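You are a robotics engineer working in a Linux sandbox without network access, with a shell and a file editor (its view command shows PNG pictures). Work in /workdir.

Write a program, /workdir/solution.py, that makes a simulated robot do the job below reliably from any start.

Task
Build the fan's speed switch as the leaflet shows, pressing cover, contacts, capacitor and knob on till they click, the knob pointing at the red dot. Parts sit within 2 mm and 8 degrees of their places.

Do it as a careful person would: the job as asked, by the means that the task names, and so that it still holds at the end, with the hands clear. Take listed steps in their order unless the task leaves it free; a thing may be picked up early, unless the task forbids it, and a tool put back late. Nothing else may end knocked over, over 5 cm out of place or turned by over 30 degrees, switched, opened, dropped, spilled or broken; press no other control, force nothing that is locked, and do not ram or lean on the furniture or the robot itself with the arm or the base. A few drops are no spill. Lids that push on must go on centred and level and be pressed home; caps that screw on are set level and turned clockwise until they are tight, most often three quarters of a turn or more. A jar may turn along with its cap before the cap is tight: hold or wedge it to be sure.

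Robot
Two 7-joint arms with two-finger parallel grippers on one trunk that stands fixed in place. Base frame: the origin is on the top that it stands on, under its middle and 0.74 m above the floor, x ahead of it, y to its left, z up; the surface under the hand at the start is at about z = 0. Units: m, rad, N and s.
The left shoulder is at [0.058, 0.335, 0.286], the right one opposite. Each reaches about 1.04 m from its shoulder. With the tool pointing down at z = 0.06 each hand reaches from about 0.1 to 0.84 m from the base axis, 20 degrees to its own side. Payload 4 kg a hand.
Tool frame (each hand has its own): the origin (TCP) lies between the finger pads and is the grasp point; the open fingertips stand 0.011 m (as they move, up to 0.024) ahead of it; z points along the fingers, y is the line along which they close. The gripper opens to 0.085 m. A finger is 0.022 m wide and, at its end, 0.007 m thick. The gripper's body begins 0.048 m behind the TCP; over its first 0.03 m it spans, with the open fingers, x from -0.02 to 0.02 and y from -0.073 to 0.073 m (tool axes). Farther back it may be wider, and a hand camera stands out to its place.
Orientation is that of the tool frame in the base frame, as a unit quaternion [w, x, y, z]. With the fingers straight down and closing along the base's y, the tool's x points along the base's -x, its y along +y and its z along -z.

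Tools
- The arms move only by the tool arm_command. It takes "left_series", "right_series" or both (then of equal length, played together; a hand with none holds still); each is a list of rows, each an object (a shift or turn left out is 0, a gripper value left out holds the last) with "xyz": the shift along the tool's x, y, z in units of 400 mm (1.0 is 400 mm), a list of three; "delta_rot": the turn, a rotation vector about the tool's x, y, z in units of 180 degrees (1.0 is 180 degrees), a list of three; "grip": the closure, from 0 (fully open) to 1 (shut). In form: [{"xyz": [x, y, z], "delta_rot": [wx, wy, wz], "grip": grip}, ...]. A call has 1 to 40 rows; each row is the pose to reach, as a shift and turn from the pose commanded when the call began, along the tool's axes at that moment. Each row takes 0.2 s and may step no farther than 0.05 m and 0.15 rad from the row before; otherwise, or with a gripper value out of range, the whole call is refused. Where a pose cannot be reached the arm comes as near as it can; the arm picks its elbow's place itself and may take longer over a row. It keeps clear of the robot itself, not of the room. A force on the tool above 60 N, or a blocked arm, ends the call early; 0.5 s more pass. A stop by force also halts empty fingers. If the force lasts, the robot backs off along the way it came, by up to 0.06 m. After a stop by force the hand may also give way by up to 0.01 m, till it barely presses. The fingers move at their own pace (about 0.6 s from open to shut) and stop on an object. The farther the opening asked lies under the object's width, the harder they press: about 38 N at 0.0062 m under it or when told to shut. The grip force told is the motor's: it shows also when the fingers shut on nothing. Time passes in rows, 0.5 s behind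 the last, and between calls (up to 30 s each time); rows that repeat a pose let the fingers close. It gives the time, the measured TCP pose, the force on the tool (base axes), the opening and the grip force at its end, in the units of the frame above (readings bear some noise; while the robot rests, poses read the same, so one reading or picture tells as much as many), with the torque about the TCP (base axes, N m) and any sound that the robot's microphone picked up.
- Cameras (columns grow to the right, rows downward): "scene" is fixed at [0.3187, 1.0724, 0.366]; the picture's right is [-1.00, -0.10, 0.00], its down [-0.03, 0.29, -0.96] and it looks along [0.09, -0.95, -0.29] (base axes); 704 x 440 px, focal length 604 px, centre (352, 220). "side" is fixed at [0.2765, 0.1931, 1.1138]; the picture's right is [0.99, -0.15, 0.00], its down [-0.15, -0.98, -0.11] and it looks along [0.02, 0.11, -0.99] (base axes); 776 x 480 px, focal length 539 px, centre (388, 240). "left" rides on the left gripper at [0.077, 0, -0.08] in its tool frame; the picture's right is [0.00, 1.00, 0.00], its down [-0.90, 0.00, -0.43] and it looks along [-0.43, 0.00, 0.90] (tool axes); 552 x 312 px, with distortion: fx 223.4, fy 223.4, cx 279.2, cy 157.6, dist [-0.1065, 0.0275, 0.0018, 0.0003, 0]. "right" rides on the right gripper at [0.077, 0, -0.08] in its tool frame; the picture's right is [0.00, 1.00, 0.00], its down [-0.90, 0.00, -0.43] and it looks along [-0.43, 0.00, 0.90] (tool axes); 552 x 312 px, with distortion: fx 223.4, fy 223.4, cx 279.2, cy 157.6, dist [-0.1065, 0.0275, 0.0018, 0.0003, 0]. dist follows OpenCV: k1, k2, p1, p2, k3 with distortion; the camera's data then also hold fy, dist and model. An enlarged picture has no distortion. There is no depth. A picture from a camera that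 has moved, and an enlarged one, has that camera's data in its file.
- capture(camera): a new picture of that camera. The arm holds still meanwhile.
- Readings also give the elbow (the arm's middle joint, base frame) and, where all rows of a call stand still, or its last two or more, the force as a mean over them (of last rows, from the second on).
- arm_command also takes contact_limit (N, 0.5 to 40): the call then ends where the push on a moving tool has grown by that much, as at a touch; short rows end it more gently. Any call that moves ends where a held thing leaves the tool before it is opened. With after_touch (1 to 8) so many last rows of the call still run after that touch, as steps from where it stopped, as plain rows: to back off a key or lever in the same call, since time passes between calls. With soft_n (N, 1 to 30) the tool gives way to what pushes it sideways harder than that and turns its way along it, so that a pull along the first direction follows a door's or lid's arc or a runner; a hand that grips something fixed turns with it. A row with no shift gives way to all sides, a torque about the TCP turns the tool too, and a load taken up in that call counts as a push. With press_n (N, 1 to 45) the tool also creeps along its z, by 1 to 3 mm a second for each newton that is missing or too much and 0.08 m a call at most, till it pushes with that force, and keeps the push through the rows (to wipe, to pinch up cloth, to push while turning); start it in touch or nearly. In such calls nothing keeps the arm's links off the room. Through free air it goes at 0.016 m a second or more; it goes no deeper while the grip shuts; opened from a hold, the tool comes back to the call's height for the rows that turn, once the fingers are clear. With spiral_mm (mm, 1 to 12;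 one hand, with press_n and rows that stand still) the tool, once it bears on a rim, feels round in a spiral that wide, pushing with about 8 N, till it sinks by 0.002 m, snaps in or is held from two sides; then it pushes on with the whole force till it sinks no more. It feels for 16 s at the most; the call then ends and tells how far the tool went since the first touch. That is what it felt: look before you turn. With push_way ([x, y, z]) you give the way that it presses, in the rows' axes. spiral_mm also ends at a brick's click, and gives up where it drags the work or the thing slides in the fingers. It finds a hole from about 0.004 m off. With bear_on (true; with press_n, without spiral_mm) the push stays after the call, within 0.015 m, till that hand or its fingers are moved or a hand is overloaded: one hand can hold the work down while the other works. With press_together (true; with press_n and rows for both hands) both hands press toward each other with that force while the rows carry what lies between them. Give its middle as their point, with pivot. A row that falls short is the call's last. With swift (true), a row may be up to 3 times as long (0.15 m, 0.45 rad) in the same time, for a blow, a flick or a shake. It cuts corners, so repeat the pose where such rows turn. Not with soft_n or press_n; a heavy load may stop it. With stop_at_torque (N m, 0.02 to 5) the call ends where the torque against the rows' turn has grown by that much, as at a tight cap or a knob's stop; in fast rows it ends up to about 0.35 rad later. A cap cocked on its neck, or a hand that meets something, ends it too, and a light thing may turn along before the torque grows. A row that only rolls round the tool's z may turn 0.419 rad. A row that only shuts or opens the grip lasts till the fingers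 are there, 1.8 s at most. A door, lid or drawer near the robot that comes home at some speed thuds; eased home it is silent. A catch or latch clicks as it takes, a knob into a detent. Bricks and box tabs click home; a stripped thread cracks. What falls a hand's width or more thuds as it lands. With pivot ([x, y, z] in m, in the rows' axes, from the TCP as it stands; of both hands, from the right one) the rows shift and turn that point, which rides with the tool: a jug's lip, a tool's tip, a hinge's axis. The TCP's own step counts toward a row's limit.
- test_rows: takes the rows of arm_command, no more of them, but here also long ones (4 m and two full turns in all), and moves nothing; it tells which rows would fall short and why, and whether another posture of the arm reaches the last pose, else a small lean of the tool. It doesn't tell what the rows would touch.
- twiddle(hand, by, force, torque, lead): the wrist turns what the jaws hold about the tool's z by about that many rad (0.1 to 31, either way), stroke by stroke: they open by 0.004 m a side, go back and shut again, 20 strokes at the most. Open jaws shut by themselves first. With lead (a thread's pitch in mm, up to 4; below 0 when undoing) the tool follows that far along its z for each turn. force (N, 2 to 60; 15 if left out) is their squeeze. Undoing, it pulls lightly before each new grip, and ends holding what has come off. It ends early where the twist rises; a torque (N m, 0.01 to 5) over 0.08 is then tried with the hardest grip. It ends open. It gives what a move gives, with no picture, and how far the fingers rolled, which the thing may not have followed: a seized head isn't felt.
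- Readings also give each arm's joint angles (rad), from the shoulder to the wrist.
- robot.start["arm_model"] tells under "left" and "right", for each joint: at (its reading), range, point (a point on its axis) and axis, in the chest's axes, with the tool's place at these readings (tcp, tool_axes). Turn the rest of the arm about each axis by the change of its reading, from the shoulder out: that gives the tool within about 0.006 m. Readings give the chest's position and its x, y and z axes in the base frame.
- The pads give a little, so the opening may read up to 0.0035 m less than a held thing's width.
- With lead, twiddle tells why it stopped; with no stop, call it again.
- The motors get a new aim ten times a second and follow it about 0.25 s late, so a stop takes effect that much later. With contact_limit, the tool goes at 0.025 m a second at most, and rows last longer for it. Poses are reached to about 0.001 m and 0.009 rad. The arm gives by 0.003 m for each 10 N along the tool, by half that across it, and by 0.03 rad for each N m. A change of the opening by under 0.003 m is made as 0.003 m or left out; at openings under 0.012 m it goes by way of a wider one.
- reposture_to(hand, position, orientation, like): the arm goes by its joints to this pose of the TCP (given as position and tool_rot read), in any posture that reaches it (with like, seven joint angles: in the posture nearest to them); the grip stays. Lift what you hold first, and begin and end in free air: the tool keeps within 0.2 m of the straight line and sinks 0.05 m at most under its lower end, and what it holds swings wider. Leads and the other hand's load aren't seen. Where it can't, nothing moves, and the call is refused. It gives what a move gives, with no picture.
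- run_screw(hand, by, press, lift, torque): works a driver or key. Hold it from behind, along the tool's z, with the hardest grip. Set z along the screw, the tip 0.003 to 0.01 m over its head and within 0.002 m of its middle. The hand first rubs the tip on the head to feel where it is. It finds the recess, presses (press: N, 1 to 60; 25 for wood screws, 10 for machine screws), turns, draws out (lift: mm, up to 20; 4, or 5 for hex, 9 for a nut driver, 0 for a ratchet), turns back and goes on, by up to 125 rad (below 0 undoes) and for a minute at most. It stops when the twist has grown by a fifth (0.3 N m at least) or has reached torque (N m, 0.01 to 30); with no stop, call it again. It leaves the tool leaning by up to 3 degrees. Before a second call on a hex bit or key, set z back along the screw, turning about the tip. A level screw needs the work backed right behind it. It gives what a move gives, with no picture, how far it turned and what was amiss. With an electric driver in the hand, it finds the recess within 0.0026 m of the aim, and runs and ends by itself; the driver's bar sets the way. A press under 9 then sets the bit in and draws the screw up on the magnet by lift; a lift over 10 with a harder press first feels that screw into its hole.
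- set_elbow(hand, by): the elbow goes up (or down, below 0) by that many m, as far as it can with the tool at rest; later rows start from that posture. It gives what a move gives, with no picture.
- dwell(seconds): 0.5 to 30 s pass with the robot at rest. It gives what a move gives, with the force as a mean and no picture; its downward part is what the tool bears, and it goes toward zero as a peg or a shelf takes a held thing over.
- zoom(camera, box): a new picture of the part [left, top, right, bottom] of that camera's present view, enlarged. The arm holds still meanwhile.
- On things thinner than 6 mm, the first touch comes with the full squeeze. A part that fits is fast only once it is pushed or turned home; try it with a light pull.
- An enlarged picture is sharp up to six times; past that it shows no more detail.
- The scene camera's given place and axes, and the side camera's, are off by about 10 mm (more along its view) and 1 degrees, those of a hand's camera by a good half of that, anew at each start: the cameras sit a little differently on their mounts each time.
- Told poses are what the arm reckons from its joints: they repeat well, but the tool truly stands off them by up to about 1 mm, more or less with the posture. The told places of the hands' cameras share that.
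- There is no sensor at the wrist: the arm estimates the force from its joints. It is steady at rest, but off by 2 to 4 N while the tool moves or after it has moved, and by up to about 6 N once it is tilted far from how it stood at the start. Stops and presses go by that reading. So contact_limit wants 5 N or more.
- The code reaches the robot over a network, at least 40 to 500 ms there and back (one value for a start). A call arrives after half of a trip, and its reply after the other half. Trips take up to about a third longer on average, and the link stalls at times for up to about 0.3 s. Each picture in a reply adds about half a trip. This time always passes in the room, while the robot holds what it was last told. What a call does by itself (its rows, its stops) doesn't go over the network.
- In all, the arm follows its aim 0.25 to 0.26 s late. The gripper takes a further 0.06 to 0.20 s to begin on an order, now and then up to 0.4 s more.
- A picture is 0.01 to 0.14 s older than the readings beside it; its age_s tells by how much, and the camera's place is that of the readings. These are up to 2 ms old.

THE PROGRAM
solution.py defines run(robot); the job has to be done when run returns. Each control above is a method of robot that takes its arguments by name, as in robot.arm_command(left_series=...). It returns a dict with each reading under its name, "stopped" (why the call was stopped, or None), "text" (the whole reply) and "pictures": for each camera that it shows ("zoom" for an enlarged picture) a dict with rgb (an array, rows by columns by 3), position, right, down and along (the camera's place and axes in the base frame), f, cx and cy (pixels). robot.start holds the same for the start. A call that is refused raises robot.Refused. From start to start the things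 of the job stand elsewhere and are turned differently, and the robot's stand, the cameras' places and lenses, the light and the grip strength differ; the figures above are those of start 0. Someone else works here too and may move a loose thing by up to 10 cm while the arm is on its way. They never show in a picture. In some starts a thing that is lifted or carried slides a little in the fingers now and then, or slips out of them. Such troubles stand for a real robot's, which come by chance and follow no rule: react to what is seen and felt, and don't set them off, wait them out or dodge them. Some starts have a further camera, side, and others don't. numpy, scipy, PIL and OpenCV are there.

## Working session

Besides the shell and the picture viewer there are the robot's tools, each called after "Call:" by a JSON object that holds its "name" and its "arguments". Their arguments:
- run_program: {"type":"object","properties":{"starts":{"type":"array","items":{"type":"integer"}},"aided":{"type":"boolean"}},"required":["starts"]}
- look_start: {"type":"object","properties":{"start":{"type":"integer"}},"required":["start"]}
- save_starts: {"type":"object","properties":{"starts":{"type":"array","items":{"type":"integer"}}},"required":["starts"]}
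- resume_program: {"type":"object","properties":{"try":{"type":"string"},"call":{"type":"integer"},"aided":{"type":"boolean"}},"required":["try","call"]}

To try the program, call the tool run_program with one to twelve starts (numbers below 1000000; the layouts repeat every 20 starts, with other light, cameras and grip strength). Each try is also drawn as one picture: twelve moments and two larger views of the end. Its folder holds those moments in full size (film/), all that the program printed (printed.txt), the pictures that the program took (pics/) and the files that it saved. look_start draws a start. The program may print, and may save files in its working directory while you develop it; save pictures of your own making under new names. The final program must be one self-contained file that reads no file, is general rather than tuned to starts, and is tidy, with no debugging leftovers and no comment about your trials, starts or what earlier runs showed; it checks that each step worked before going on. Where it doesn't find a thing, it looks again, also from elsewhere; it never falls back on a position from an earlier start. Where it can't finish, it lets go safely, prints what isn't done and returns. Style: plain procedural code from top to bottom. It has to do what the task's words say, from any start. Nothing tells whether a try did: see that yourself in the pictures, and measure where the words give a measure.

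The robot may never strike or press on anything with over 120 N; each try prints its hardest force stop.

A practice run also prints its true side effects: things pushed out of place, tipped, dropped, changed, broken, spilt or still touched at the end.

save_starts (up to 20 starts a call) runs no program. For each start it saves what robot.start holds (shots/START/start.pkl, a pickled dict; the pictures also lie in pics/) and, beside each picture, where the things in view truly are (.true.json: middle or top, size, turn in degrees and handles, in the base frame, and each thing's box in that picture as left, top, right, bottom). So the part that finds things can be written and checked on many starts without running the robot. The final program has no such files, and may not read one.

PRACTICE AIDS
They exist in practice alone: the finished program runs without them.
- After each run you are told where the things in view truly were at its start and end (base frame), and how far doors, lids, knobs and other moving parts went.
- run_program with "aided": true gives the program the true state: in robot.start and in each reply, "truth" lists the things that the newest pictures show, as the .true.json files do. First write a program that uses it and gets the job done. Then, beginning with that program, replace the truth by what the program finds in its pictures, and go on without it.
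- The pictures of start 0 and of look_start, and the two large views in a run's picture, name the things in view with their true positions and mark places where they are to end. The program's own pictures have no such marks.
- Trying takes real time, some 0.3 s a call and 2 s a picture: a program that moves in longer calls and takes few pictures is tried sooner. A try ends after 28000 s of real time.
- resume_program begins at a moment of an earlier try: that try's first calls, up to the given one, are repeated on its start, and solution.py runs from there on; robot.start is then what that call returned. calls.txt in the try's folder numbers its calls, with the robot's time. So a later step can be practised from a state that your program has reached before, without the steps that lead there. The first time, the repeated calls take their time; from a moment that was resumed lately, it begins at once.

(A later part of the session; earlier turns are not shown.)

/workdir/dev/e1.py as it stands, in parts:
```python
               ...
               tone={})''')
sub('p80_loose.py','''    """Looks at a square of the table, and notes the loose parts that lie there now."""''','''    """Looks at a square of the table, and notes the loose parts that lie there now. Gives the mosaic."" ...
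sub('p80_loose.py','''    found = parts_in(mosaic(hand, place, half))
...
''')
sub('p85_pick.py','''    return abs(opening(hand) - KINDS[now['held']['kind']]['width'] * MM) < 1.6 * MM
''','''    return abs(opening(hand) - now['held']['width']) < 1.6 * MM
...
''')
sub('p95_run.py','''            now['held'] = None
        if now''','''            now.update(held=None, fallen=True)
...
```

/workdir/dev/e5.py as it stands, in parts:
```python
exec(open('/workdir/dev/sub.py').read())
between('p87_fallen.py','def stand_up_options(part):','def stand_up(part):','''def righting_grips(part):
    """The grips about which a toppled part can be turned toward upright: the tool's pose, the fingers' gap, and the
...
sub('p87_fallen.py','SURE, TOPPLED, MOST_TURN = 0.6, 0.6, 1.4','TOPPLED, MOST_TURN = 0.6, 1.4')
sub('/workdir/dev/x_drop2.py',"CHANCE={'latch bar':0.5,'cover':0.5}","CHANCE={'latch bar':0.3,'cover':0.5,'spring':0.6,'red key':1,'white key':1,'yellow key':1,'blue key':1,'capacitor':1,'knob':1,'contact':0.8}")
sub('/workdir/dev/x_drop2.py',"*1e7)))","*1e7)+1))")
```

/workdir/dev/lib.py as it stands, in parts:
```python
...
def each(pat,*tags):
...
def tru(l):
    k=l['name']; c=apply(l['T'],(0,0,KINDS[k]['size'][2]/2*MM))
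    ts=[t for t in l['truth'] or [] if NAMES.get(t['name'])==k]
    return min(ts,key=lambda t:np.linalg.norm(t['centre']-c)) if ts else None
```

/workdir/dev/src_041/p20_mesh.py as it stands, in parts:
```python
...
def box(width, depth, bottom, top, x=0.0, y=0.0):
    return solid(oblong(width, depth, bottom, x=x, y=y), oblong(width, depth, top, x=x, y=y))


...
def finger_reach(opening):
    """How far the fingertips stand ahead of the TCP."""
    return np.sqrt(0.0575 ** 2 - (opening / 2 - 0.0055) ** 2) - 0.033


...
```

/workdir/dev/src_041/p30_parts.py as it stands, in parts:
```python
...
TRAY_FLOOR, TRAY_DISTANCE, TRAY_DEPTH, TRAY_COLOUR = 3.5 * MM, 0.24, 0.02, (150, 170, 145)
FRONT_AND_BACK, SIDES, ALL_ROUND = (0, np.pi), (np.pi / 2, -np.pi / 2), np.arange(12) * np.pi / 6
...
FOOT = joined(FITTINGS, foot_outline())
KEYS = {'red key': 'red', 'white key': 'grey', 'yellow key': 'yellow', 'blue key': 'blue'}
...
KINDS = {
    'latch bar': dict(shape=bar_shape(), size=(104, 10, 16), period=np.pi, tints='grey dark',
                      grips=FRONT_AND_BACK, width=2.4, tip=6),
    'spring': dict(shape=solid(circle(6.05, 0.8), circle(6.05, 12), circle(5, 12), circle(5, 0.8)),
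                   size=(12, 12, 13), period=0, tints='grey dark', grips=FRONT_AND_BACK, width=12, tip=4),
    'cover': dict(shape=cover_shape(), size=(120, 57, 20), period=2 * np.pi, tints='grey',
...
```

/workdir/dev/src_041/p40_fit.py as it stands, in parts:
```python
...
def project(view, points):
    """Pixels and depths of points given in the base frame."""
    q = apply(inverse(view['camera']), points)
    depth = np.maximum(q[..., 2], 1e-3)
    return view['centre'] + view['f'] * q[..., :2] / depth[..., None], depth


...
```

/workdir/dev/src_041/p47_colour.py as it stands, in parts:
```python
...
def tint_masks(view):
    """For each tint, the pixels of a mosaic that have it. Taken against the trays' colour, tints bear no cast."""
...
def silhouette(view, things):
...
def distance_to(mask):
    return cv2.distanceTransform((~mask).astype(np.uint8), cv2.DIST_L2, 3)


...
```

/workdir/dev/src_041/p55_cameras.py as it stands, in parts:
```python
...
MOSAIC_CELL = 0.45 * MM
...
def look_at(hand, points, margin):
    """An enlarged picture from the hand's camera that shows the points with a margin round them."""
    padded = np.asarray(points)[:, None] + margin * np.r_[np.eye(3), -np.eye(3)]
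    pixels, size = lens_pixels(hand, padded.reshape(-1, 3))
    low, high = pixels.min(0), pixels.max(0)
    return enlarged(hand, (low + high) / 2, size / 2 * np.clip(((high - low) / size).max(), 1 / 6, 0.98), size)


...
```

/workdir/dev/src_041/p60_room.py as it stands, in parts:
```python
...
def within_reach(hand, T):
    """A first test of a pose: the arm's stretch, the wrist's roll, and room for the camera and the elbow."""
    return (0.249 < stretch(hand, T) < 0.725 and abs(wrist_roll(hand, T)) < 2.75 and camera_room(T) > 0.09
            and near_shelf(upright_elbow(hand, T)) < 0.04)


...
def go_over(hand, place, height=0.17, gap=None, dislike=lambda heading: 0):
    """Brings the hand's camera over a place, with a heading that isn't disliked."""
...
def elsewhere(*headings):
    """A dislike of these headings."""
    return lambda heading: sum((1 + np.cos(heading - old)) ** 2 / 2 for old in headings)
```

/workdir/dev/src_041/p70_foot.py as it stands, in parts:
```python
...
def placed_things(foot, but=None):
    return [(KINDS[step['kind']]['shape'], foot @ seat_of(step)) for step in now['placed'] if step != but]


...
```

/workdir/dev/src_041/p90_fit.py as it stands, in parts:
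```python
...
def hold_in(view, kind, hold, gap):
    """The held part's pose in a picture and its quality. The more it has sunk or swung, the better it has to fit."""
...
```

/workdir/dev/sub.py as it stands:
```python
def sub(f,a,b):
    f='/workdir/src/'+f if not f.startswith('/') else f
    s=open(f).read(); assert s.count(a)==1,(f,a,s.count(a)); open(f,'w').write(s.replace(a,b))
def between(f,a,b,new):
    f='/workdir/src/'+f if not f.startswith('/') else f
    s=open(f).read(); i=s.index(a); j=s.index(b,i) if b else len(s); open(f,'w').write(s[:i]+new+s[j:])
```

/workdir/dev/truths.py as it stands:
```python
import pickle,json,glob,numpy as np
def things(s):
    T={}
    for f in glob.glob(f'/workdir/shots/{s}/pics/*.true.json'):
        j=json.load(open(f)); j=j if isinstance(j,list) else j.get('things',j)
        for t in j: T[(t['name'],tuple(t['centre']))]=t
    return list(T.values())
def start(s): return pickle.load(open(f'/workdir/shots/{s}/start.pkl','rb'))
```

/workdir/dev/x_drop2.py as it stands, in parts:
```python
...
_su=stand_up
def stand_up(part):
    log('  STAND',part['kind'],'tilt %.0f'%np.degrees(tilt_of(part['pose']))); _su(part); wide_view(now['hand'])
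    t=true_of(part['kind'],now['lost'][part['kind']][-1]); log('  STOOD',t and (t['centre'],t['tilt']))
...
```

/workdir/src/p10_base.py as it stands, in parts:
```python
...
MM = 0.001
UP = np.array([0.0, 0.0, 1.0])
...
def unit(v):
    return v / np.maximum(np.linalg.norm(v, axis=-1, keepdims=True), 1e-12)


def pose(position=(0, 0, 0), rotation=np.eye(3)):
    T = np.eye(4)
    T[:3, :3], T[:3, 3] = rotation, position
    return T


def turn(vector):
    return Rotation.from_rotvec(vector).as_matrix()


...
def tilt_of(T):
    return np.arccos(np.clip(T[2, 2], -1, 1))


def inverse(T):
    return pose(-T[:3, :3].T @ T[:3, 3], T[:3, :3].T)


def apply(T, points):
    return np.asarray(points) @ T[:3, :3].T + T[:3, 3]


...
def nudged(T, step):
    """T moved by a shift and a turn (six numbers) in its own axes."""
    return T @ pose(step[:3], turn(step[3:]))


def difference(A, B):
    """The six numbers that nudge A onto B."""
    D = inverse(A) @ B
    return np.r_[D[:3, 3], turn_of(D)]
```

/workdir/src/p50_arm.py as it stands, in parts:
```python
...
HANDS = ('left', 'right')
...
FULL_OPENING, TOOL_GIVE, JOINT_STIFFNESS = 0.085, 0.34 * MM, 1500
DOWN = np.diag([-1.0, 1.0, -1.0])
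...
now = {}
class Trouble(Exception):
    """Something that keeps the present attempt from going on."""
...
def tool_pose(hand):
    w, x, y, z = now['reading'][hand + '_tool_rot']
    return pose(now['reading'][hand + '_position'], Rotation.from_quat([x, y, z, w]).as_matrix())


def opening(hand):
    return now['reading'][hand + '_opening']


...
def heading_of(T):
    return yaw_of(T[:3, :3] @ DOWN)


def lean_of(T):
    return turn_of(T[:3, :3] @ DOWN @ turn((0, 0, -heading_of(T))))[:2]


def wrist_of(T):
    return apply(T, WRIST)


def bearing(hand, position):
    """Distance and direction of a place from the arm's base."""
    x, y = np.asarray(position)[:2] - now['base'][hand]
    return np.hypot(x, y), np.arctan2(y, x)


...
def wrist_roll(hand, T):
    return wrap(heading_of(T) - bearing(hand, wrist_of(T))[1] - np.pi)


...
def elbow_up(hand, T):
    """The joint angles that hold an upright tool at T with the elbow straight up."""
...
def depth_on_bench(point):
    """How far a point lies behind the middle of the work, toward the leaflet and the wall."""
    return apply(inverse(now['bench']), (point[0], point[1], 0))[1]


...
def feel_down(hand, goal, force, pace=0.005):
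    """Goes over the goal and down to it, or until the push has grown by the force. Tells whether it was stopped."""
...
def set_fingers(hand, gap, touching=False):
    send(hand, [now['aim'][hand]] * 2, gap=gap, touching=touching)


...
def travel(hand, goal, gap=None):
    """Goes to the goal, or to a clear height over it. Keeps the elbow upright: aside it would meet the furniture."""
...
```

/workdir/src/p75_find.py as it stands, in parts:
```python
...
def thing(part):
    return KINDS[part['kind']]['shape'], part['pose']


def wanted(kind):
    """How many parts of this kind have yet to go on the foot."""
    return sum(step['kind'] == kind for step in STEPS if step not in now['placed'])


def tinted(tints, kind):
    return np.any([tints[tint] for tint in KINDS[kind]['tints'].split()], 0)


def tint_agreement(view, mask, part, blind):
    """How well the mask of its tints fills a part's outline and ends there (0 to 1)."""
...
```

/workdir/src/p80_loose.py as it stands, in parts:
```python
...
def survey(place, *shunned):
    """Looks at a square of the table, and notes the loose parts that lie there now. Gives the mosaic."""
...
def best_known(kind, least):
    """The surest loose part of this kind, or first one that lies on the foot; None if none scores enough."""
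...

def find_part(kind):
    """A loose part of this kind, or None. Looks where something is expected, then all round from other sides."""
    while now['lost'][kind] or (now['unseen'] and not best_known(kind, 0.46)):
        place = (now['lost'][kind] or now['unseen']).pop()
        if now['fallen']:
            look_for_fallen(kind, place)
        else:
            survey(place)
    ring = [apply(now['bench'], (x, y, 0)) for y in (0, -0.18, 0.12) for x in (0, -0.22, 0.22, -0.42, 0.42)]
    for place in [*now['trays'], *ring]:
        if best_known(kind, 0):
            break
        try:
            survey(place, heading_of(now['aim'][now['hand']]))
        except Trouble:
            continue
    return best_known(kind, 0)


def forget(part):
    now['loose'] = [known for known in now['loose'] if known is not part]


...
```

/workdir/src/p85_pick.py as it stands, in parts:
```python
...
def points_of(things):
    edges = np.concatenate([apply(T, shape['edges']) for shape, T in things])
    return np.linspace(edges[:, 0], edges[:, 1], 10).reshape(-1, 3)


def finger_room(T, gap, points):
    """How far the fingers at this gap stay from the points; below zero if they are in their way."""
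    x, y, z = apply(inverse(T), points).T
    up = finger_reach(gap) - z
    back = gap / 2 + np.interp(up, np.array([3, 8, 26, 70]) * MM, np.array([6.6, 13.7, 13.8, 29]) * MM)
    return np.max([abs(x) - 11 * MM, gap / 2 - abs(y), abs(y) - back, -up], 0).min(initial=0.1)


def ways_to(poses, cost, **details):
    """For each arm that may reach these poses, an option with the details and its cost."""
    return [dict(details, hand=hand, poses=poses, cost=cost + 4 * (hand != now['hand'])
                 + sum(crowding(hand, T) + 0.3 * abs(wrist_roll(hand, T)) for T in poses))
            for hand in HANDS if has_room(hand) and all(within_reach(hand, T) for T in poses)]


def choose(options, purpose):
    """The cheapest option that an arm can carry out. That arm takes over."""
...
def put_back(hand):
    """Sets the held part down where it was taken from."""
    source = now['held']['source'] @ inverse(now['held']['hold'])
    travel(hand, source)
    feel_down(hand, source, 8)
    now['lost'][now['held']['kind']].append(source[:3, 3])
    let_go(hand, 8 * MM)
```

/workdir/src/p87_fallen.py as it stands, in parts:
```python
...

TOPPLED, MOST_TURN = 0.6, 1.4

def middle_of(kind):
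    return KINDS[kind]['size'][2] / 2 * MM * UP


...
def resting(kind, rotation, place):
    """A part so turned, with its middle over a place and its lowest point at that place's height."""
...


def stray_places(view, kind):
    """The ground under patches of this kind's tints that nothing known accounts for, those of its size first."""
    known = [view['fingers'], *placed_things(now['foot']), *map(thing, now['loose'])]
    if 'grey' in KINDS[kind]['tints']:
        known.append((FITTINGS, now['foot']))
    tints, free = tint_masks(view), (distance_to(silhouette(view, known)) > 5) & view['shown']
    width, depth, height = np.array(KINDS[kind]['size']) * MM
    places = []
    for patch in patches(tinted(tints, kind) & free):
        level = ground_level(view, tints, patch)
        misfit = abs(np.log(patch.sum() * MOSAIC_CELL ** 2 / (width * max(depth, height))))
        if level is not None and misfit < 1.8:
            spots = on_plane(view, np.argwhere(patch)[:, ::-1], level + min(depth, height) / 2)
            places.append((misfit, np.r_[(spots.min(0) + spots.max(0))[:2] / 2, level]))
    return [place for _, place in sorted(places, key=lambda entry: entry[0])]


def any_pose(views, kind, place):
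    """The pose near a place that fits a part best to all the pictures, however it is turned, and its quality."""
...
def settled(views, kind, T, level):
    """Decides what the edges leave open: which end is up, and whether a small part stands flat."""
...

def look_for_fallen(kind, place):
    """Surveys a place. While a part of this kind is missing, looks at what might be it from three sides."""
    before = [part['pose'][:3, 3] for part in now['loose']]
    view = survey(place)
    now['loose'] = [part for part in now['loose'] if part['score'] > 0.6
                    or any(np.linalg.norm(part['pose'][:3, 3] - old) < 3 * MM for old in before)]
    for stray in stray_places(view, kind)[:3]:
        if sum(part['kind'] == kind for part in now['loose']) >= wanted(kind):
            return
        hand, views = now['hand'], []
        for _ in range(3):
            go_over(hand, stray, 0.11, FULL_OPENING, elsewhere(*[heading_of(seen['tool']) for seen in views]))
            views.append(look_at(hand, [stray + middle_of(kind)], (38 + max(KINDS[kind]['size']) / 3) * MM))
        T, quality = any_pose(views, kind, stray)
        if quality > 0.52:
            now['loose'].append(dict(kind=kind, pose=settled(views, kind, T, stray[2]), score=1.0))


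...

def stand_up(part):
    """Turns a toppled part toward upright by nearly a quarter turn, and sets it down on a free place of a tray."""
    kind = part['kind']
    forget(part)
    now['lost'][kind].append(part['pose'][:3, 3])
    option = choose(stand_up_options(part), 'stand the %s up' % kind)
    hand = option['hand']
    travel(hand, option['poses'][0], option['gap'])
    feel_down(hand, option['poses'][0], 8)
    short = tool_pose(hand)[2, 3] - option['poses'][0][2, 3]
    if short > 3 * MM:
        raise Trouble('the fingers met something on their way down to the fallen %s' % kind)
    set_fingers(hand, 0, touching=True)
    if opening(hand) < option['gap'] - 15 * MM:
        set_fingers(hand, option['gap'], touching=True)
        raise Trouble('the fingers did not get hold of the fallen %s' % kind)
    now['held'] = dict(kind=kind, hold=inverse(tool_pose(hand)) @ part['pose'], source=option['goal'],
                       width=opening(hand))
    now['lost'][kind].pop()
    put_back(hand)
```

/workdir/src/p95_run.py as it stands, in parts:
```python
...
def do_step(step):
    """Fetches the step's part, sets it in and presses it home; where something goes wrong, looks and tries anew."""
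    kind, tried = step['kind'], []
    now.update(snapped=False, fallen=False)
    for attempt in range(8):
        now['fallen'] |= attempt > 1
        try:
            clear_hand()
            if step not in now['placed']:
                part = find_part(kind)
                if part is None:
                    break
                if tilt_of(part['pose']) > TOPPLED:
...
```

View /workdir/dev/m.png

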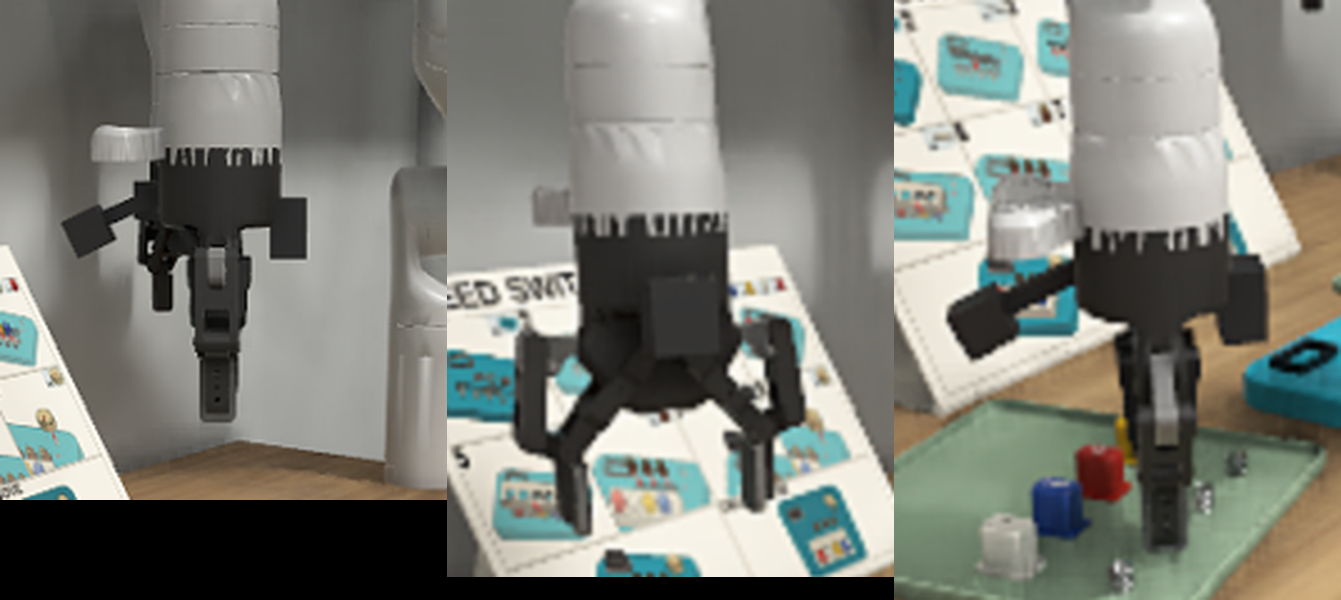

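```bash
cd /workdir; cat src/p47_colour.py | sed -n 1,75p; cat > dev/t_d7.py <<'E'
exec(open('/workdir/dev/lib.py').read())
grp=[]
for run,i,l in each('042_* 043_*','any_pose'):
    grp.append(l)
    if len(grp)<3: continue
    kind=l['name']; t=tru(l); c=apply(l['T'],middle_of(kind)); err=np.linalg.norm(t['centre']-c)*1e3 if t else 99
    ins,outs=[],[]
    for g in grp:
        v=g['view']; m=tinted(tint_masks(v),kind); cell=project(v,c)[1]/v['f']
        away=distance_to(silhouette(v,[(l['shape'],l['T'])]))*cell; blind=silhouette(v,[v['fingers']])>0
        ins.append(m[(away==0)&~blind].mean()); outs.append(m[(away>1.5*MM)&(away<4*MM)&~blind].mean())
    print(run[:3],run[-3:],i,kind,'q %.2f'%l['q'],'err %.0f'%err,'tilt %.0f/%s'%(np.degrees(tilt_of(l['T'])),t and t['tilt']),'in %.2f out %.2f'%(np.mean(ins),np.mean(outs)))
    grp=[]
E
python dev/t_d7.py 2>&1 | sort -k4,5 | awk '{print}' | cut -c1-90
```

```text
# ---------------------------------------------------------------- colours

# Hue, its half range, and the least and most saturation.
COLOURS = {'teal': (189, 14, 0.45, 1), 'green': (108, 52, 0.09, 0.4)}
# Logarithms of red and of blue to green, taken against the trays' colour.
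TINTS = {'green': (0, 0), 'grey': (0.11, 0.1), 'cream': (0.16, -0.05), 'wood': (0.31, -0.12), 'brown': (0.45, -0.2),
         'red': (0.9, 0), 'yellow': (0.32, -0.8), 'blue': (-0.15, 0.55), 'teal': (-0.7, 0.2)}


def hsv_of(rgb):
    """Hue in degrees, saturation and value."""
    rgb = np.asarray(rgb, np.float32)
    return np.moveaxis(cv2.cvtColor(rgb.reshape(-1, 1, 3) / 255, cv2.COLOR_RGB2HSV).reshape(rgb.shape), -1, 0)


def colour_is(name, rgb):
    hue, saturation, value = hsv_of(rgb)
    middle, half, least, most = COLOURS[name]
    off_hue = abs((hue - middle + 180) % 360 - 180)
    return (off_hue <= half) & (saturation >= least) & (saturation <= most) & (value > 0.1)


def tray_tone(view):
    """The trays' colour in this picture, as logarithms; None if it shows too little of them."""
    green = colour_is('green', view['tones'])
    return np.log(np.median(view['tones'][green], 0) + 4) if green.mean() > 0.04 else None


def tint_masks(view):
    """For each tint, the pixels of a mosaic that have it. Taken against the trays' colour, tints bear no cast."""
    tones = cv2.GaussianBlur(view['tones'], (0, 0), 1)
    logs = np.log(tones + 4) - view['tray tone']
    red, blue = logs[..., 0] - logs[..., 1], logs[..., 2] - logs[..., 1]
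    nearest = np.argmin([np.hypot(red - a, blue - b) for a, b in TINTS.values()], 0)
    masks = {name: nearest == i for i, name in enumerate(TINTS)}
    masks['brown'] |= masks['wood'] & (share_within(masks['wood'], 30) < 0.3)
    masks['dark'] = tones[..., 1] < 0.42 * cv2.medianBlur(view['rgb'][..., 1].copy(), 121)
    masks['glare'] = tones.max(2) > 245
    return masks


def silhouette(view, things):
    mask = np.zeros(view['rgb'].shape[:2], np.uint8)
    for shape, T in things:
        pixels, depths = project(view, apply(T, shape['triangles']))
        for corners in np.clip(pixels[depths.min(1) > 0.01], -9999, 9999).round().astype(np.int32):
            cv2.fillConvexPoly(mask, corners, 1)
    return mask > 0


def distance_to(mask):
    return cv2.distanceTransform((~mask).astype(np.uint8), cv2.DIST_L2, 3)


def colours_at(view, points):
    """The picture's colours at a grid of points; black where it doesn't show them."""
    pixels, depth = project(view, points)
    pixels = np.where(depth[..., None] > 0.01, np.clip(pixels, -9, 9999), -9).astype(np.float32)
    return cv2.remap(view['tones'], pixels, None, cv2.INTER_LINEAR)


def toward_red(sightings, centre, radii):
    """The direction of a red mark at these radii round a centre, in the sighted thing's axes. None if there is none."""
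    rings = np.array([circle(radius, centre[2], *centre[:2], corners=360) for radius in radii]) * MM
    colours = np.array([colours_at(view, apply(T, rings)) for view, T in sightings])
    redness = (colours[..., 0] - colours[..., 1]) / (colours.sum(-1) + 30)
    redness = np.maximum(redness - max(0.0, np.median(redness)), 0).mean((0, 1))
    weights = np.maximum(redness - redness.max() / 2, 0)
    return np.angle(weights @ np.exp(1j * np.radians(np.arange(360)))) if redness.max() > 0.05 else None


def pointer_turn(view, T):
    """By how much the red pointer shows the knob to be turned from the pose T."""
042 500 112 blue key q 0.79 err 1 tilt 96/96 in 0.95 out 0.00
042 500 116 blue key q 0.67 err 1 tilt 96/96 in 0.95 out 0.02
042 500 120 blue key q 0.61 err 2 tilt 99/96 in 0.95 out 0.01
042 500 124 blue key q 0.60 err 2 tilt 96/96 in 0.95 out 0.01
042 500 128 blue key q 0.68 err 1 tilt 95/96 in 0.94 out 0.01
042 500 132 blue key q 0.79 err 1 tilt 96/96 in 0.95 out 0.01
042 500 136 blue key q 0.68 err 1 tilt 95/96 in 0.95 out 0.01
043 502 101 blue key q 0.71 err 1 tilt 96/96 in 0.89 out 0.00
042 500 212 capacitor q 0.33 err 7 tilt 88/0 in 0.51 out 0.10
042 500 215 capacitor q 0.24 err 220 tilt 91/0 in 0.99 out 0.72
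042 500 218 capacitor q 0.23 err 49 tilt 21/0 in 0.01 out 0.04
043 502 174 capacitor q 0.71 err 2 tilt 91/90 in 0.69 out 0.00
043 502 178 capacitor q 0.62 err 2 tilt 1/0 in 0.72 out 0.01
043 518 247 capacitor q 0.33 err 201 tilt 30/0 in 0.34 out 0.63
043 518 250 capacitor q 0.60 err 3 tilt 179/0 in 0.74 out 0.11
043 518 255 capacitor q 0.28 err 101 tilt 41/0 in 0.00 out 0.09
043 518 258 capacitor q 0.30 err 191 tilt 22/0 in 0.46 out 0.45
043 518 261 capacitor q 0.65 err 3 tilt 180/0 in 0.75 out 0.11
043 518 266 capacitor q 0.29 err 195 tilt 39/0 in 0.46 out 0.34
043 518 269 capacitor q 0.71 err 2 tilt 1/0 in 0.74 out 0.11
042 500 171 contact q 0.73 err 1 tilt 91/90 in 0.66 out 0.00
042 500 175 contact q 0.62 err 1 tilt 86/90 in 0.93 out 0.00
042 500 179 contact q 0.67 err 1 tilt 92/90 in 0.88 out 0.00
042 500 183 contact q 0.58 err 1 tilt 87/90 in 0.90 out 0.00
042 500 186 contact q 0.19 err 211 tilt 163/90 in 0.00 out 0.00
042 500 189 contact q 0.21 err 164 tilt 27/90 in 0.02 out 0.01
042 501 123 contact q 0.17 err 50 tilt 127/0 in 0.17 out 0.04
042 501 126 contact q 0.54 err 1 tilt 88/90 in 0.87 out 0.01
042 501 140 contact q 0.66 err 1 tilt 92/90 in 0.96 out 0.00
042 501 143 contact q 0.69 err 1 tilt 90/90 in 0.95 out 0.00
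042 501 159 contact q 0.25 err 158 tilt 92/86 in 0.00 out 0.05
042 501 162 contact q 0.10 err 135 tilt 121/0 in 0.02 out 0.05
043 502 128 contact q 0.58 err 1 tilt 93/90 in 0.75 out 0.00
043 502 143 contact q 0.40 err 2 tilt 97/90 in 0.88 out 0.00
043 514 233 contact q 0.23 err 118 tilt 135/0 in 0.00 out 0.01
043 514 260 contact q 0.22 err 164 tilt 142/90 in 0.02 out 0.00
043 514 263 contact q 0.75 err 1 tilt 94/90 in 0.64 out 0.00
043 514 267 contact q 0.19 err 146 tilt 137/90 in 0.00 out 0.00
043 514 270 contact q 0.76 err 1 tilt 93/90 in 0.92 out 0.00
043 514 274 contact q 0.20 err 146 tilt 133/90 in 0.00 out 0.00
043 514 277 contact q 0.75 err 1 tilt 92/90 in 0.91 out 0.00
043 514 281 contact q 0.20 err 143 tilt 150/90 in 0.00 out 0.00
043 514 284 contact q 0.76 err 1 tilt 93/90 in 0.92 out 0.00
043 514 288 contact q 0.19 err 145 tilt 139/90 in 0.00 out 0.00
043 514 291 contact q 0.73 err 1 tilt 93/90 in 0.92 out 0.00
043 514 295 contact q 0.18 err 140 tilt 146/90 in 0.00 out 0.00
043 514 298 contact q 0.75 err 1 tilt 93/90 in 0.91 out 0.00
043 518 164 contact q 0.57 err 1 tilt 90/90 in 0.66 out 0.00
043 518 168 contact q 0.57 err 1 tilt 89/90 in 0.92 out 0.00
043 518 172 contact q 0.72 err 1 tilt 89/90 in 0.66 out 0.00
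043 518 176 contact q 0.59 err 1 tilt 89/90 in 0.93 out 0.00
043 518 180 contact q 0.69 err 2 tilt 91/90 in 0.65 out 0.00
043 518 184 contact q 0.57 err 1 tilt 89/90 in 0.91 out 0.00
043 518 188 contact q 0.69 err 1 tilt 92/90 in 0.66 out 0.00
043 518 195 contact q 0.70 err 1 tilt 92/90 in 0.75 out 0.00
043 518 198 contact q 0.31 err 70 tilt 142/90 in 0.04 out 0.03
043 518 201 contact q 0.64 err 1 tilt 90/90 in 0.91 out 0.00
043 518 205 contact q 0.49 err 1 tilt 90/90 in 0.92 out 0.00
043 518 219 contact q 0.58 err 2 tilt 96/90 in 0.74 out 0.00
043 518 222 contact q 0.35 err 132 tilt 169/90 in 0.04 out 0.07
043 518 226 contact q 0.68 err 1 tilt 91/90 in 0.93 out 0.00
043 518 230 contact q 0.73 err 1 tilt 91/90 in 0.92 out 0.00
043 518 234 contact q 0.49 err 1 tilt 91/90 in 0.89 out 0.00
042 500 12 latch bar q 0.33 err 151 tilt 8/106 in 0.62 out 0.46
042 500 15 latch bar q 0.41 err 7 tilt 8/106 in 0.66 out 0.23
042 500 19 latch bar q 0.20 err 451 tilt 34/106 in 0.08 out 0.08
042 500 22 latch bar q 0.33 err 540 tilt 7/106 in 0.09 out 0.01
042 500 25 latch bar q 0.30 err 508 tilt 2/106 in 0.46 out 0.33
043 514 100 red key q 0.65 err 2 tilt 95/96 in 0.91 out 0.00
043 514 104 red key q 0.85 err 1 tilt 96/96 in 0.82 out 0.00
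043 514 108 red key q 0.74 err 1 tilt 96/96 in 0.83 out 0.00
043 518 51 red key q 0.84 err 1 tilt 97/96 in 0.92 out 0.00
042 500 68 spring q 0.62 err 3 tilt 172/0 in 0.82 out 0.05
042 501 23 spring q 0.24 err 38 tilt 101/0 in 0.00 out 0.00
042 501 26 spring q 0.25 err 135 tilt 62/0 in 0.67 out 0.62
043 514 25 spring q 0.62 err 3 tilt 171/0 in 0.81 out 0.08
043 514 38 spring q 0.47 err 1 tilt 150/90 in 0.57 out 0.10
043 514 41 spring q 0.21 err 51 tilt 76/90 in 0.01 out 0.02
043 514 44 spring q 0.44 err 96 tilt 102/0 in 0.35 out 0.49
043 514 67 spring q 0.18 err 72 tilt 167/90 in 0.10 out 0.02
043 514 73 spring q 0.53 err 49 tilt 120/0 in 0.18 out 0.55
043 514 77 spring q 0.62 err 1 tilt 85/90 in 0.74 out 0.13
043 514 81 spring q 0.23 err 133 tilt 89/0 in 0.00 out 0.13
043 514 84 spring q 0.54 err 1 tilt 100/90 in 0.68 out 0.10
043 514 88 spring q 0.25 err 71 tilt 135/90 in 0.11 out 0.02
043 514 94 spring q 0.59 err 1 tilt 88/90 in 0.73 out 0.12
043 502 61 white key q 0.77 err 1 tilt 96/96 in 0.93 out 0.00
043 502 65 white key q 0.80 err 1 tilt 96/96 in 0.92 out 0.00
043 502 69 white key q 0.79 err 1 tilt 97/96 in 0.93 out 0.00
043 502 73 white key q 0.81 err 1 tilt 96/96 in 0.93 out 0.00
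043 502 77 white key q 0.80 err 1 tilt 96/96 in 0.93 out 0.00
043 502 81 white key q 0.78 err 1 tilt 97/96 in 0.92 out 0.00
043 502 85 white key q 0.80 err 1 tilt 96/96 in 0.93 out 0.00
043 514 144 yellow key q 0.48 err 2 tilt 99/99 in 0.93 out 0.01
```

```bash
cd /workdir; cat dev/sub.py; sed -n 120,168p src/p70_foot.py; sed -n 1,30p src/p75_find.py
```

```text
def sub(f,a,b):
    f='/workdir/src/'+f if not f.startswith('/') else f
    s=open(f).read(); assert s.count(a)==1,(f,a,s.count(a)); open(f,'w').write(s.replace(a,b))
def between(f,a,b,new):
    f='/workdir/src/'+f if not f.startswith('/') else f
    s=open(f).read(); i=s.index(a); j=s.index(b,i) if b else len(s); open(f,'w').write(s[:i]+new+s[j:])
            now['dot'] = find_red_dot(sightings)


def note_bench(T):
    """Notes the middle of the work, with x along the wall and y toward it. The trays are expected left and right."""
    now.update(bench=T, trays=[apply(T, (side * TRAY_DISTANCE, TRAY_DEPTH, 0)) for side in (-1, 1)])


def find_trays(hand):
    """Looks at both trays from high over the foot. The line between them runs along the wall."""
    go_over(hand, now['foot'][:3, 3], 0.26, dislike=lambda heading: 2 * abs(np.cos(heading - yaw_of(now['bench']))))
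    view = wide_view(hand)
    for i, place in enumerate(now['trays']):
        floor = level_grid(place, 0.2, 0.005, TRAY_FLOOR)
        share = share_within(colour_is('green', colours_at(view, floor)), 0.125 / 0.005)
        if share.max() > 0.3:
            now['trays'][i] = floor[share > 0.95 * share.max()].mean(0)
    x, y, _ = now['trays'][1] - now['trays'][0]
    now['bench'] = upright(*np.mean(now['trays'], 0)[:2], 0, np.arctan2(y, x)) @ pose((0, -TRAY_DEPTH, 0))


def nearest_hand(place):
    return min(HANDS, key=lambda hand: bearing(hand, place)[0])


def set_out(robot):
    """Finds the work, first roughly and then from near, and brings the arms to where they can begin."""
    pictures = list(robot.start['pictures'].values())
    sure, bench = rough_foot(fixed_views(pictures))
    draw_in(other(nearest_hand(bench[:3, 3])))
    draw_in(nearest_hand(bench[:3, 3]))
    if sure < 1:
        pictures += [ask('capture', camera=name)['pictures'][name] for name in robot.start['pictures']]
        sure, bench = rough_foot(fixed_views(pictures))
    if sure < 0.05:
        raise Trouble('the fan foot is not to be seen')
    now['hand'] = hand = nearest_hand(bench[:3, 3])
    if apply(inverse(bench), (*now['base'][hand] / 2, 0))[1] > 0:
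        bench = turned(bench, np.pi)
    note_bench(bench)
    now['foot'] = bench
    stand_upright(hand)
    find_foot(hand)
    agree = np.cos(yaw_of(bench) - yaw_of(now['foot'])) > 0.9
    note_bench(pose(now['foot'][:3, 3], (bench if agree else now['foot'])[:3, :3]))
    take_over(hand)
    find_trays(hand)
    park(other(hand))
    now['unseen'] = now['trays'][::-1]


# ---------------------------------------------------------------- finding the loose parts

ON_GROUND = (3 * MM, 3 * MM, 0.3 * MM, 0.001, 0.001, 0.05)


def corners_of(kind, T):
    width, depth, height = KINDS[kind]['size']
    return box_corners(T, width, depth, 0, height)


def thing(part):
    return KINDS[part['kind']]['shape'], part['pose']


def wanted(kind):
    """How many parts of this kind have yet to go on the foot."""
    return sum(step['kind'] == kind for step in STEPS if step not in now['placed'])


def tinted(tints, kind):
    return np.any([tints[tint] for tint in KINDS[kind]['tints'].split()], 0)


def tint_agreement(view, mask, part, blind):
    """How well the mask of its tints fills a part's outline and ends there (0 to 1)."""
    away = distance_to(silhouette(view, [thing(part)])) * MOSAIC_CELL
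    inside, outside = away == 0, (away > 2 * MM) & (away < 5 * MM) & ~blind
    overhang = distance_to(mask | blind)[inside].max() * MOSAIC_CELL
```

```bash
cd /workdir; rm -rf dev/src_043; cp -r src dev/src_043; python - <<'E'
exec(open('/workdir/dev/sub.py').read())
sub('p75_find.py','''    away = distance_to(silhouette(view, [thing(part)])) * MOSAIC_CELL
    inside, outside = away == 0, (away > 2 * MM) & (away < 5 * MM) & ~blind
    overhang = distance_to(mask | blind)[inside].max() * MOSAIC_CELL
''','''    cell = project(view, part['pose'][:3, 3])[1] / view['f']
    away = distance_to(silhouette(view, [thing(part)])) * cell
    inside, outside = away == 0, (away > 2 * MM) & (away < 5 * MM) & ~blind
    overhang = distance_to(mask | blind)[inside].max(initial=0) * cell
''')
between('p80_loose.py','def find_part(kind):','def forget(','''def find_part(kind):
    """A loose part of this kind, or None. Looks where something is expected, then all round from other sides."""
    while now['lost'][kind] or (now['unseen'] and not best_known(kind, 0.46)):
        place = (now['lost'][kind] or now['unseen']).pop()
        if now['fallen']:
            look_for_fallen(kind, place)
        else:
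            survey(place)
    ring = [apply(now['bench'], (x, y, 0)) for y in (0, -0.18, 0.12) for x in (0, -0.22, 0.22, -0.42, 0.42)]
    for place in [*now['trays'], *ring]:
        if best_known(kind, 0):
            break
        try:
            now['fallen'] = True
            look_for_fallen(kind, place, heading_of(now['aim'][now['hand']]))
        except Trouble:
            continue
    return best_known(kind, 0)


''')
sub('p85_pick.py','''    feel_down(hand, source, 8)
    now['lost']''','''    if not feel_down(hand, source, 8) and tool_pose(hand)[2, 3] > source[2, 3] + 3 * MM:
        raise Trouble('the %s cannot be set down' % now['held']['kind'])
    now['lost']''')
sub('p87_fallen.py','TOPPLED, MOST_TURN = 0.6, 1.4','''TOPPLED = 0.6
# The tool's pitches before and after a toppled part is turned: back, the camera comes down; forward, the plug box.
TURNS = [pitches[::order] for pitches in ((-0.55, 0.85), (-0.6, 0.6), (-0.45, 0.75), (-0.3, 0.9)) for order in (1, -1)]
# The bulk of the hand, as boxes in the tool's axes: x from and to, half the width, and the z where each begins.
HAND_BOXES = ((-0.02, 0.02, 0.073, -0.048), (-0.056, 0.1, 0.045, -0.078))''')
sub('p87_fallen.py','''def stray_places(view, kind):
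    """The ground under patches of this kind's tints that nothing known accounts for, those of its size first."""
    known = [view['fingers'], *placed_things(now['foot']), *map(thing, now['loose'])]''','''def stray_places(view, kind, parts):
    """The ground under patches of this kind's tints that nothing known accounts for, those of its size first."""
    known = [view['fingers'], *placed_things(now['foot']), *map(thing, parts)]''')
between('p87_fallen.py','def look_for_fallen(',None,'''def examine(kind, place):
    """The part of this kind that lies at a place, however it is turned, as seen from three sides. None if none does."""
    hand, views = now['hand'], []
    for _ in range(3):
        go_over(hand, place, 0.11, FULL_OPENING, elsewhere(*[heading_of(view['tool']) for view in views]))
        views.append(look_at(hand, [place + middle_of(kind)], (38 + max(KINDS[kind]['size']) / 3) * MM))
    T, quality = any_pose(views, kind, place)
    agreements = [tint_agreement(view, tinted(tint_masks(view), kind), dict(kind=kind, pose=T),
                                 silhouette(view, [view['fingers']])) for view in views]
    if quality * np.median(agreements) < 0.36:
        return None
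    return dict(kind=kind, pose=settled(views, kind, T, place[2]), score=1.0)


def look_for_fallen(kind, place, *shunned):
    """Surveys a place. While a part of this kind is missing or in doubt, examines what might be it."""
    before = [part['pose'][:3, 3] for part in now['loose']]
    view = survey(place, *shunned)
    sure = [part for part in now['loose']
            if part['score'] > 0.6 or any(np.linalg.norm(part['pose'][:3, 3] - old) < 3 * MM for old in before)]
    if sum(part['kind'] == kind for part in sure) >= wanted(kind):
        return
    for stray in stray_places(view, kind, sure)[:3]:
        part = examine(kind, stray)
        if part:
            middle = apply(part['pose'], middle_of(kind))
            now['loose'] = [part] + [known for known in now['loose']
                                     if np.linalg.norm((known['pose'][:3, 3] - middle)[:2]) > 10 * MM]
            return


def hand_room(T, gap, points):
    """How far the fingers stay from the points, or a third of that for the rest of the hand."""
    x, y, z = apply(inverse(T), points).T
    return min(finger_room(T, gap, points), *[np.max([low - x, x - high, abs(y) - half, z - front], 0).min() / 3
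                                              for low, high, half, front in HAND_BOXES])


def wrist_strain(hand, T):
    """A cost for a leaning hand that rolls to the wrist's limit, or comes in line with its forearm and would flip."""
    direction = bearing(hand, wrist_of(T))[1]
    outward = np.arcsin(T[:2, 2] @ (np.cos(direction), np.sin(direction)))
    return (50 * max(0.0, outward + 0.4 - elbow_up(hand, T)[5])
            + 30 * max(0.0, abs(wrist_roll(hand, T)) + np.linalg.norm(lean_of(T)) - 2.9))


def righting_grips(part):
    """The grips about which a toppled part can be turned toward upright, or be moved as it lies.
    Each is the tool's pose, the fingers' gap, and the part's rotation afterwards."""
    kind, T = part['kind'], part['pose']
    width, depth, height = np.array(KINDS[kind]['size']) * MM
    middle = apply(T, (0.62 if kind in KEYS else 0.5) * height * UP)
    turns = [(0, 0)] + [np.array(pitches) * min(1, tilt_of(T) / np.ptp(pitches)) for pitches in TURNS]
    for heading, (first, last) in product(np.arange(0, 2 * np.pi, np.pi / (12 if width == depth else 2)), turns):
        closing = T[:3, :3] @ turn(heading * UP)[:, 1]
        across = unit(np.cross(UP, closing))
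        R = np.c_[across, closing, np.cross(across, closing)] @ turn((0, first, 0))
        righted = DOWN @ turn((0, last, 0)) @ R.T @ T[:3, :3]
        if abs(closing[2]) < 0.3 and tilt_of(righted) < tilt_of(T) - abs(last - first) + 0.3:
            gap = np.hypot(width * np.sin(heading), depth * np.cos(heading)) + 8 * MM
            yield pose(middle - (finger_reach(gap) - MM) * R[:, 2], R), gap, righted


def stand_up_options(part, tried):
    """The ways to take a toppled part to a free place of a tray. If it stays toppled, it is to lie along the bench."""
    points = points_of([(FOOT, now['foot']), *placed_things(now['foot']), *map(thing, now['loose'])])
    spots = [spot for spot in now['vacant']
             if abs(spot[2] - TRAY_FLOOR) < MM and np.linalg.norm(points - spot, axis=1).min() > 25 * MM]

    def awkward(T, gap):
        return (5 * lean_of(T) @ lean_of(T) + 3 * max(0.0, 3 - hand_room(T, gap, points) / MM)
                + 100 * max(0.0, depth_on_bench(wrist_of(T)) - 0.1))

    grips = [(awkward(start, gap) + 20 * abs(start[2, 1]) + 12 * tilt_of(righted)
              + sum(10 * max(0.0, 1 - np.linalg.norm(difference(old, start)[3:]) / 0.3) for old in tried),
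              start, gap, righted) for start, gap, righted in righting_grips(part)
             if any(within_reach(hand, start) for hand in filter(has_room, HANDS))]
    options = []
    for (cost, start, gap, righted), spot, yaw in product(sorted(grips, key=lambda grip: grip[0])[:24], spots, ALL_ROUND):
        goal = resting(part['kind'], turn(yaw * UP) @ righted, spot)
        end = goal @ inverse(part['pose']) @ start
        cost += awkward(end, gap) + 10 * np.linalg.norm(spot - start[:3, 3]) + 4 * abs(goal[:3, 2] @ now['bench'][:3, 1])
        options += ways_to([start, end], cost, gap=gap, goal=goal)
    for option in options:
        option['cost'] += sum(wrist_strain(option['hand'], T) for T in option['poses'])
    return options


def stand_up(part, tried):
    """Sets a toppled part down on a free place of a tray, turned toward upright as far as the hand has room."""
    kind = part['kind']
    forget(part)
    now['lost'][kind].append(part['pose'][:3, 3])
    option = choose(stand_up_options(part, tried), 'stand the %s up' % kind)
    hand, start = option['hand'], option['poses'][0]
    tried.append(start)
    travel(hand, start, option['gap'])
    feel_down(hand, start, 8)
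    if tool_pose(hand)[2, 3] > start[2, 3] + 3 * MM:
        raise Trouble('the fingers met something on their way down to the fallen %s' % kind)
    set_fingers(hand, 0, touching=True)
    if opening(hand) < option['gap'] - 15 * MM:
        set_fingers(hand, option['gap'], touching=True)
        raise Trouble('the fingers did not get hold of the fallen %s' % kind)
    now['held'] = dict(kind=kind, hold=inverse(tool_pose(hand)) @ part['pose'], source=option['goal'],
                       width=opening(hand))
    now['lost'][kind].pop()
    put_back(hand)
''')
sub('p95_run.py','stand_up(part)','stand_up(part, tried)')
sub('p95_run.py','range(8)','range(10)')
sub('/workdir/dev/x_drop2.py','def stand_up(part):','def stand_up(part,tried):')
sub('/workdir/dev/x_drop2.py','_su(part)','_su(part,tried)')
E
cat > dev/t_roll.py <<'E'
exec(open('/workdir/dev/lib.py').read())
n=0
for run,i,l in each('043_start514','sight_held'):
    if l['name']!='red key': continue
    v=l['view']; hold=inverse(v['tool'])@l['guess']; gap=v['opening']
    pad=pose((0,0,finger_reach(gap)-5*MM))
    out=[]
    for roll in (0,-0.08,0.08,-0.16,0.16,-0.24,0.24):
        T,q=hold_in(v,l['name'],nudged(pad,(0,0,0,roll,0,0))@inverse(pad)@hold,gap); out.append((roll,round(q,2),round(np.degrees(tilt_of(T)))))
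    print(run,i,out,tru(l)['tilt'])
E
python dev/t_roll.py
```

```text
043_start514 113 [(0, 0.28, 0), (-0.08, 0.44, 6), (0.08, 0.26, 5), (-0.16, 0.87, 11), (0.16, 0.24, 9), (-0.24, 0.88, 12), (0.24, 0.2, 14)] 12
043_start514 118 [(0, 0.26, 0), (-0.08, 0.27, 5), (0.08, 0.25, 5), (-0.16, 0.85, 12), (0.16, 0.21, 9), (-0.24, 0.87, 13), (0.24, 0.2, 14)] 13
043_start514 123 [(0, 0.25, 0), (-0.08, 0.41, 6), (0.08, 0.25, 4), (-0.16, 0.87, 12), (0.16, 0.21, 9), (-0.24, 0.88, 13), (0.24, 0.2, 13)] 13
043_start514 128 [(0, 0.26, 0), (-0.08, 0.28, 5), (0.08, 0.27, 4), (-0.16, 0.85, 13), (0.16, 0.23, 9), (-0.24, 0.86, 13), (0.24, 0.2, 14)] 13
```

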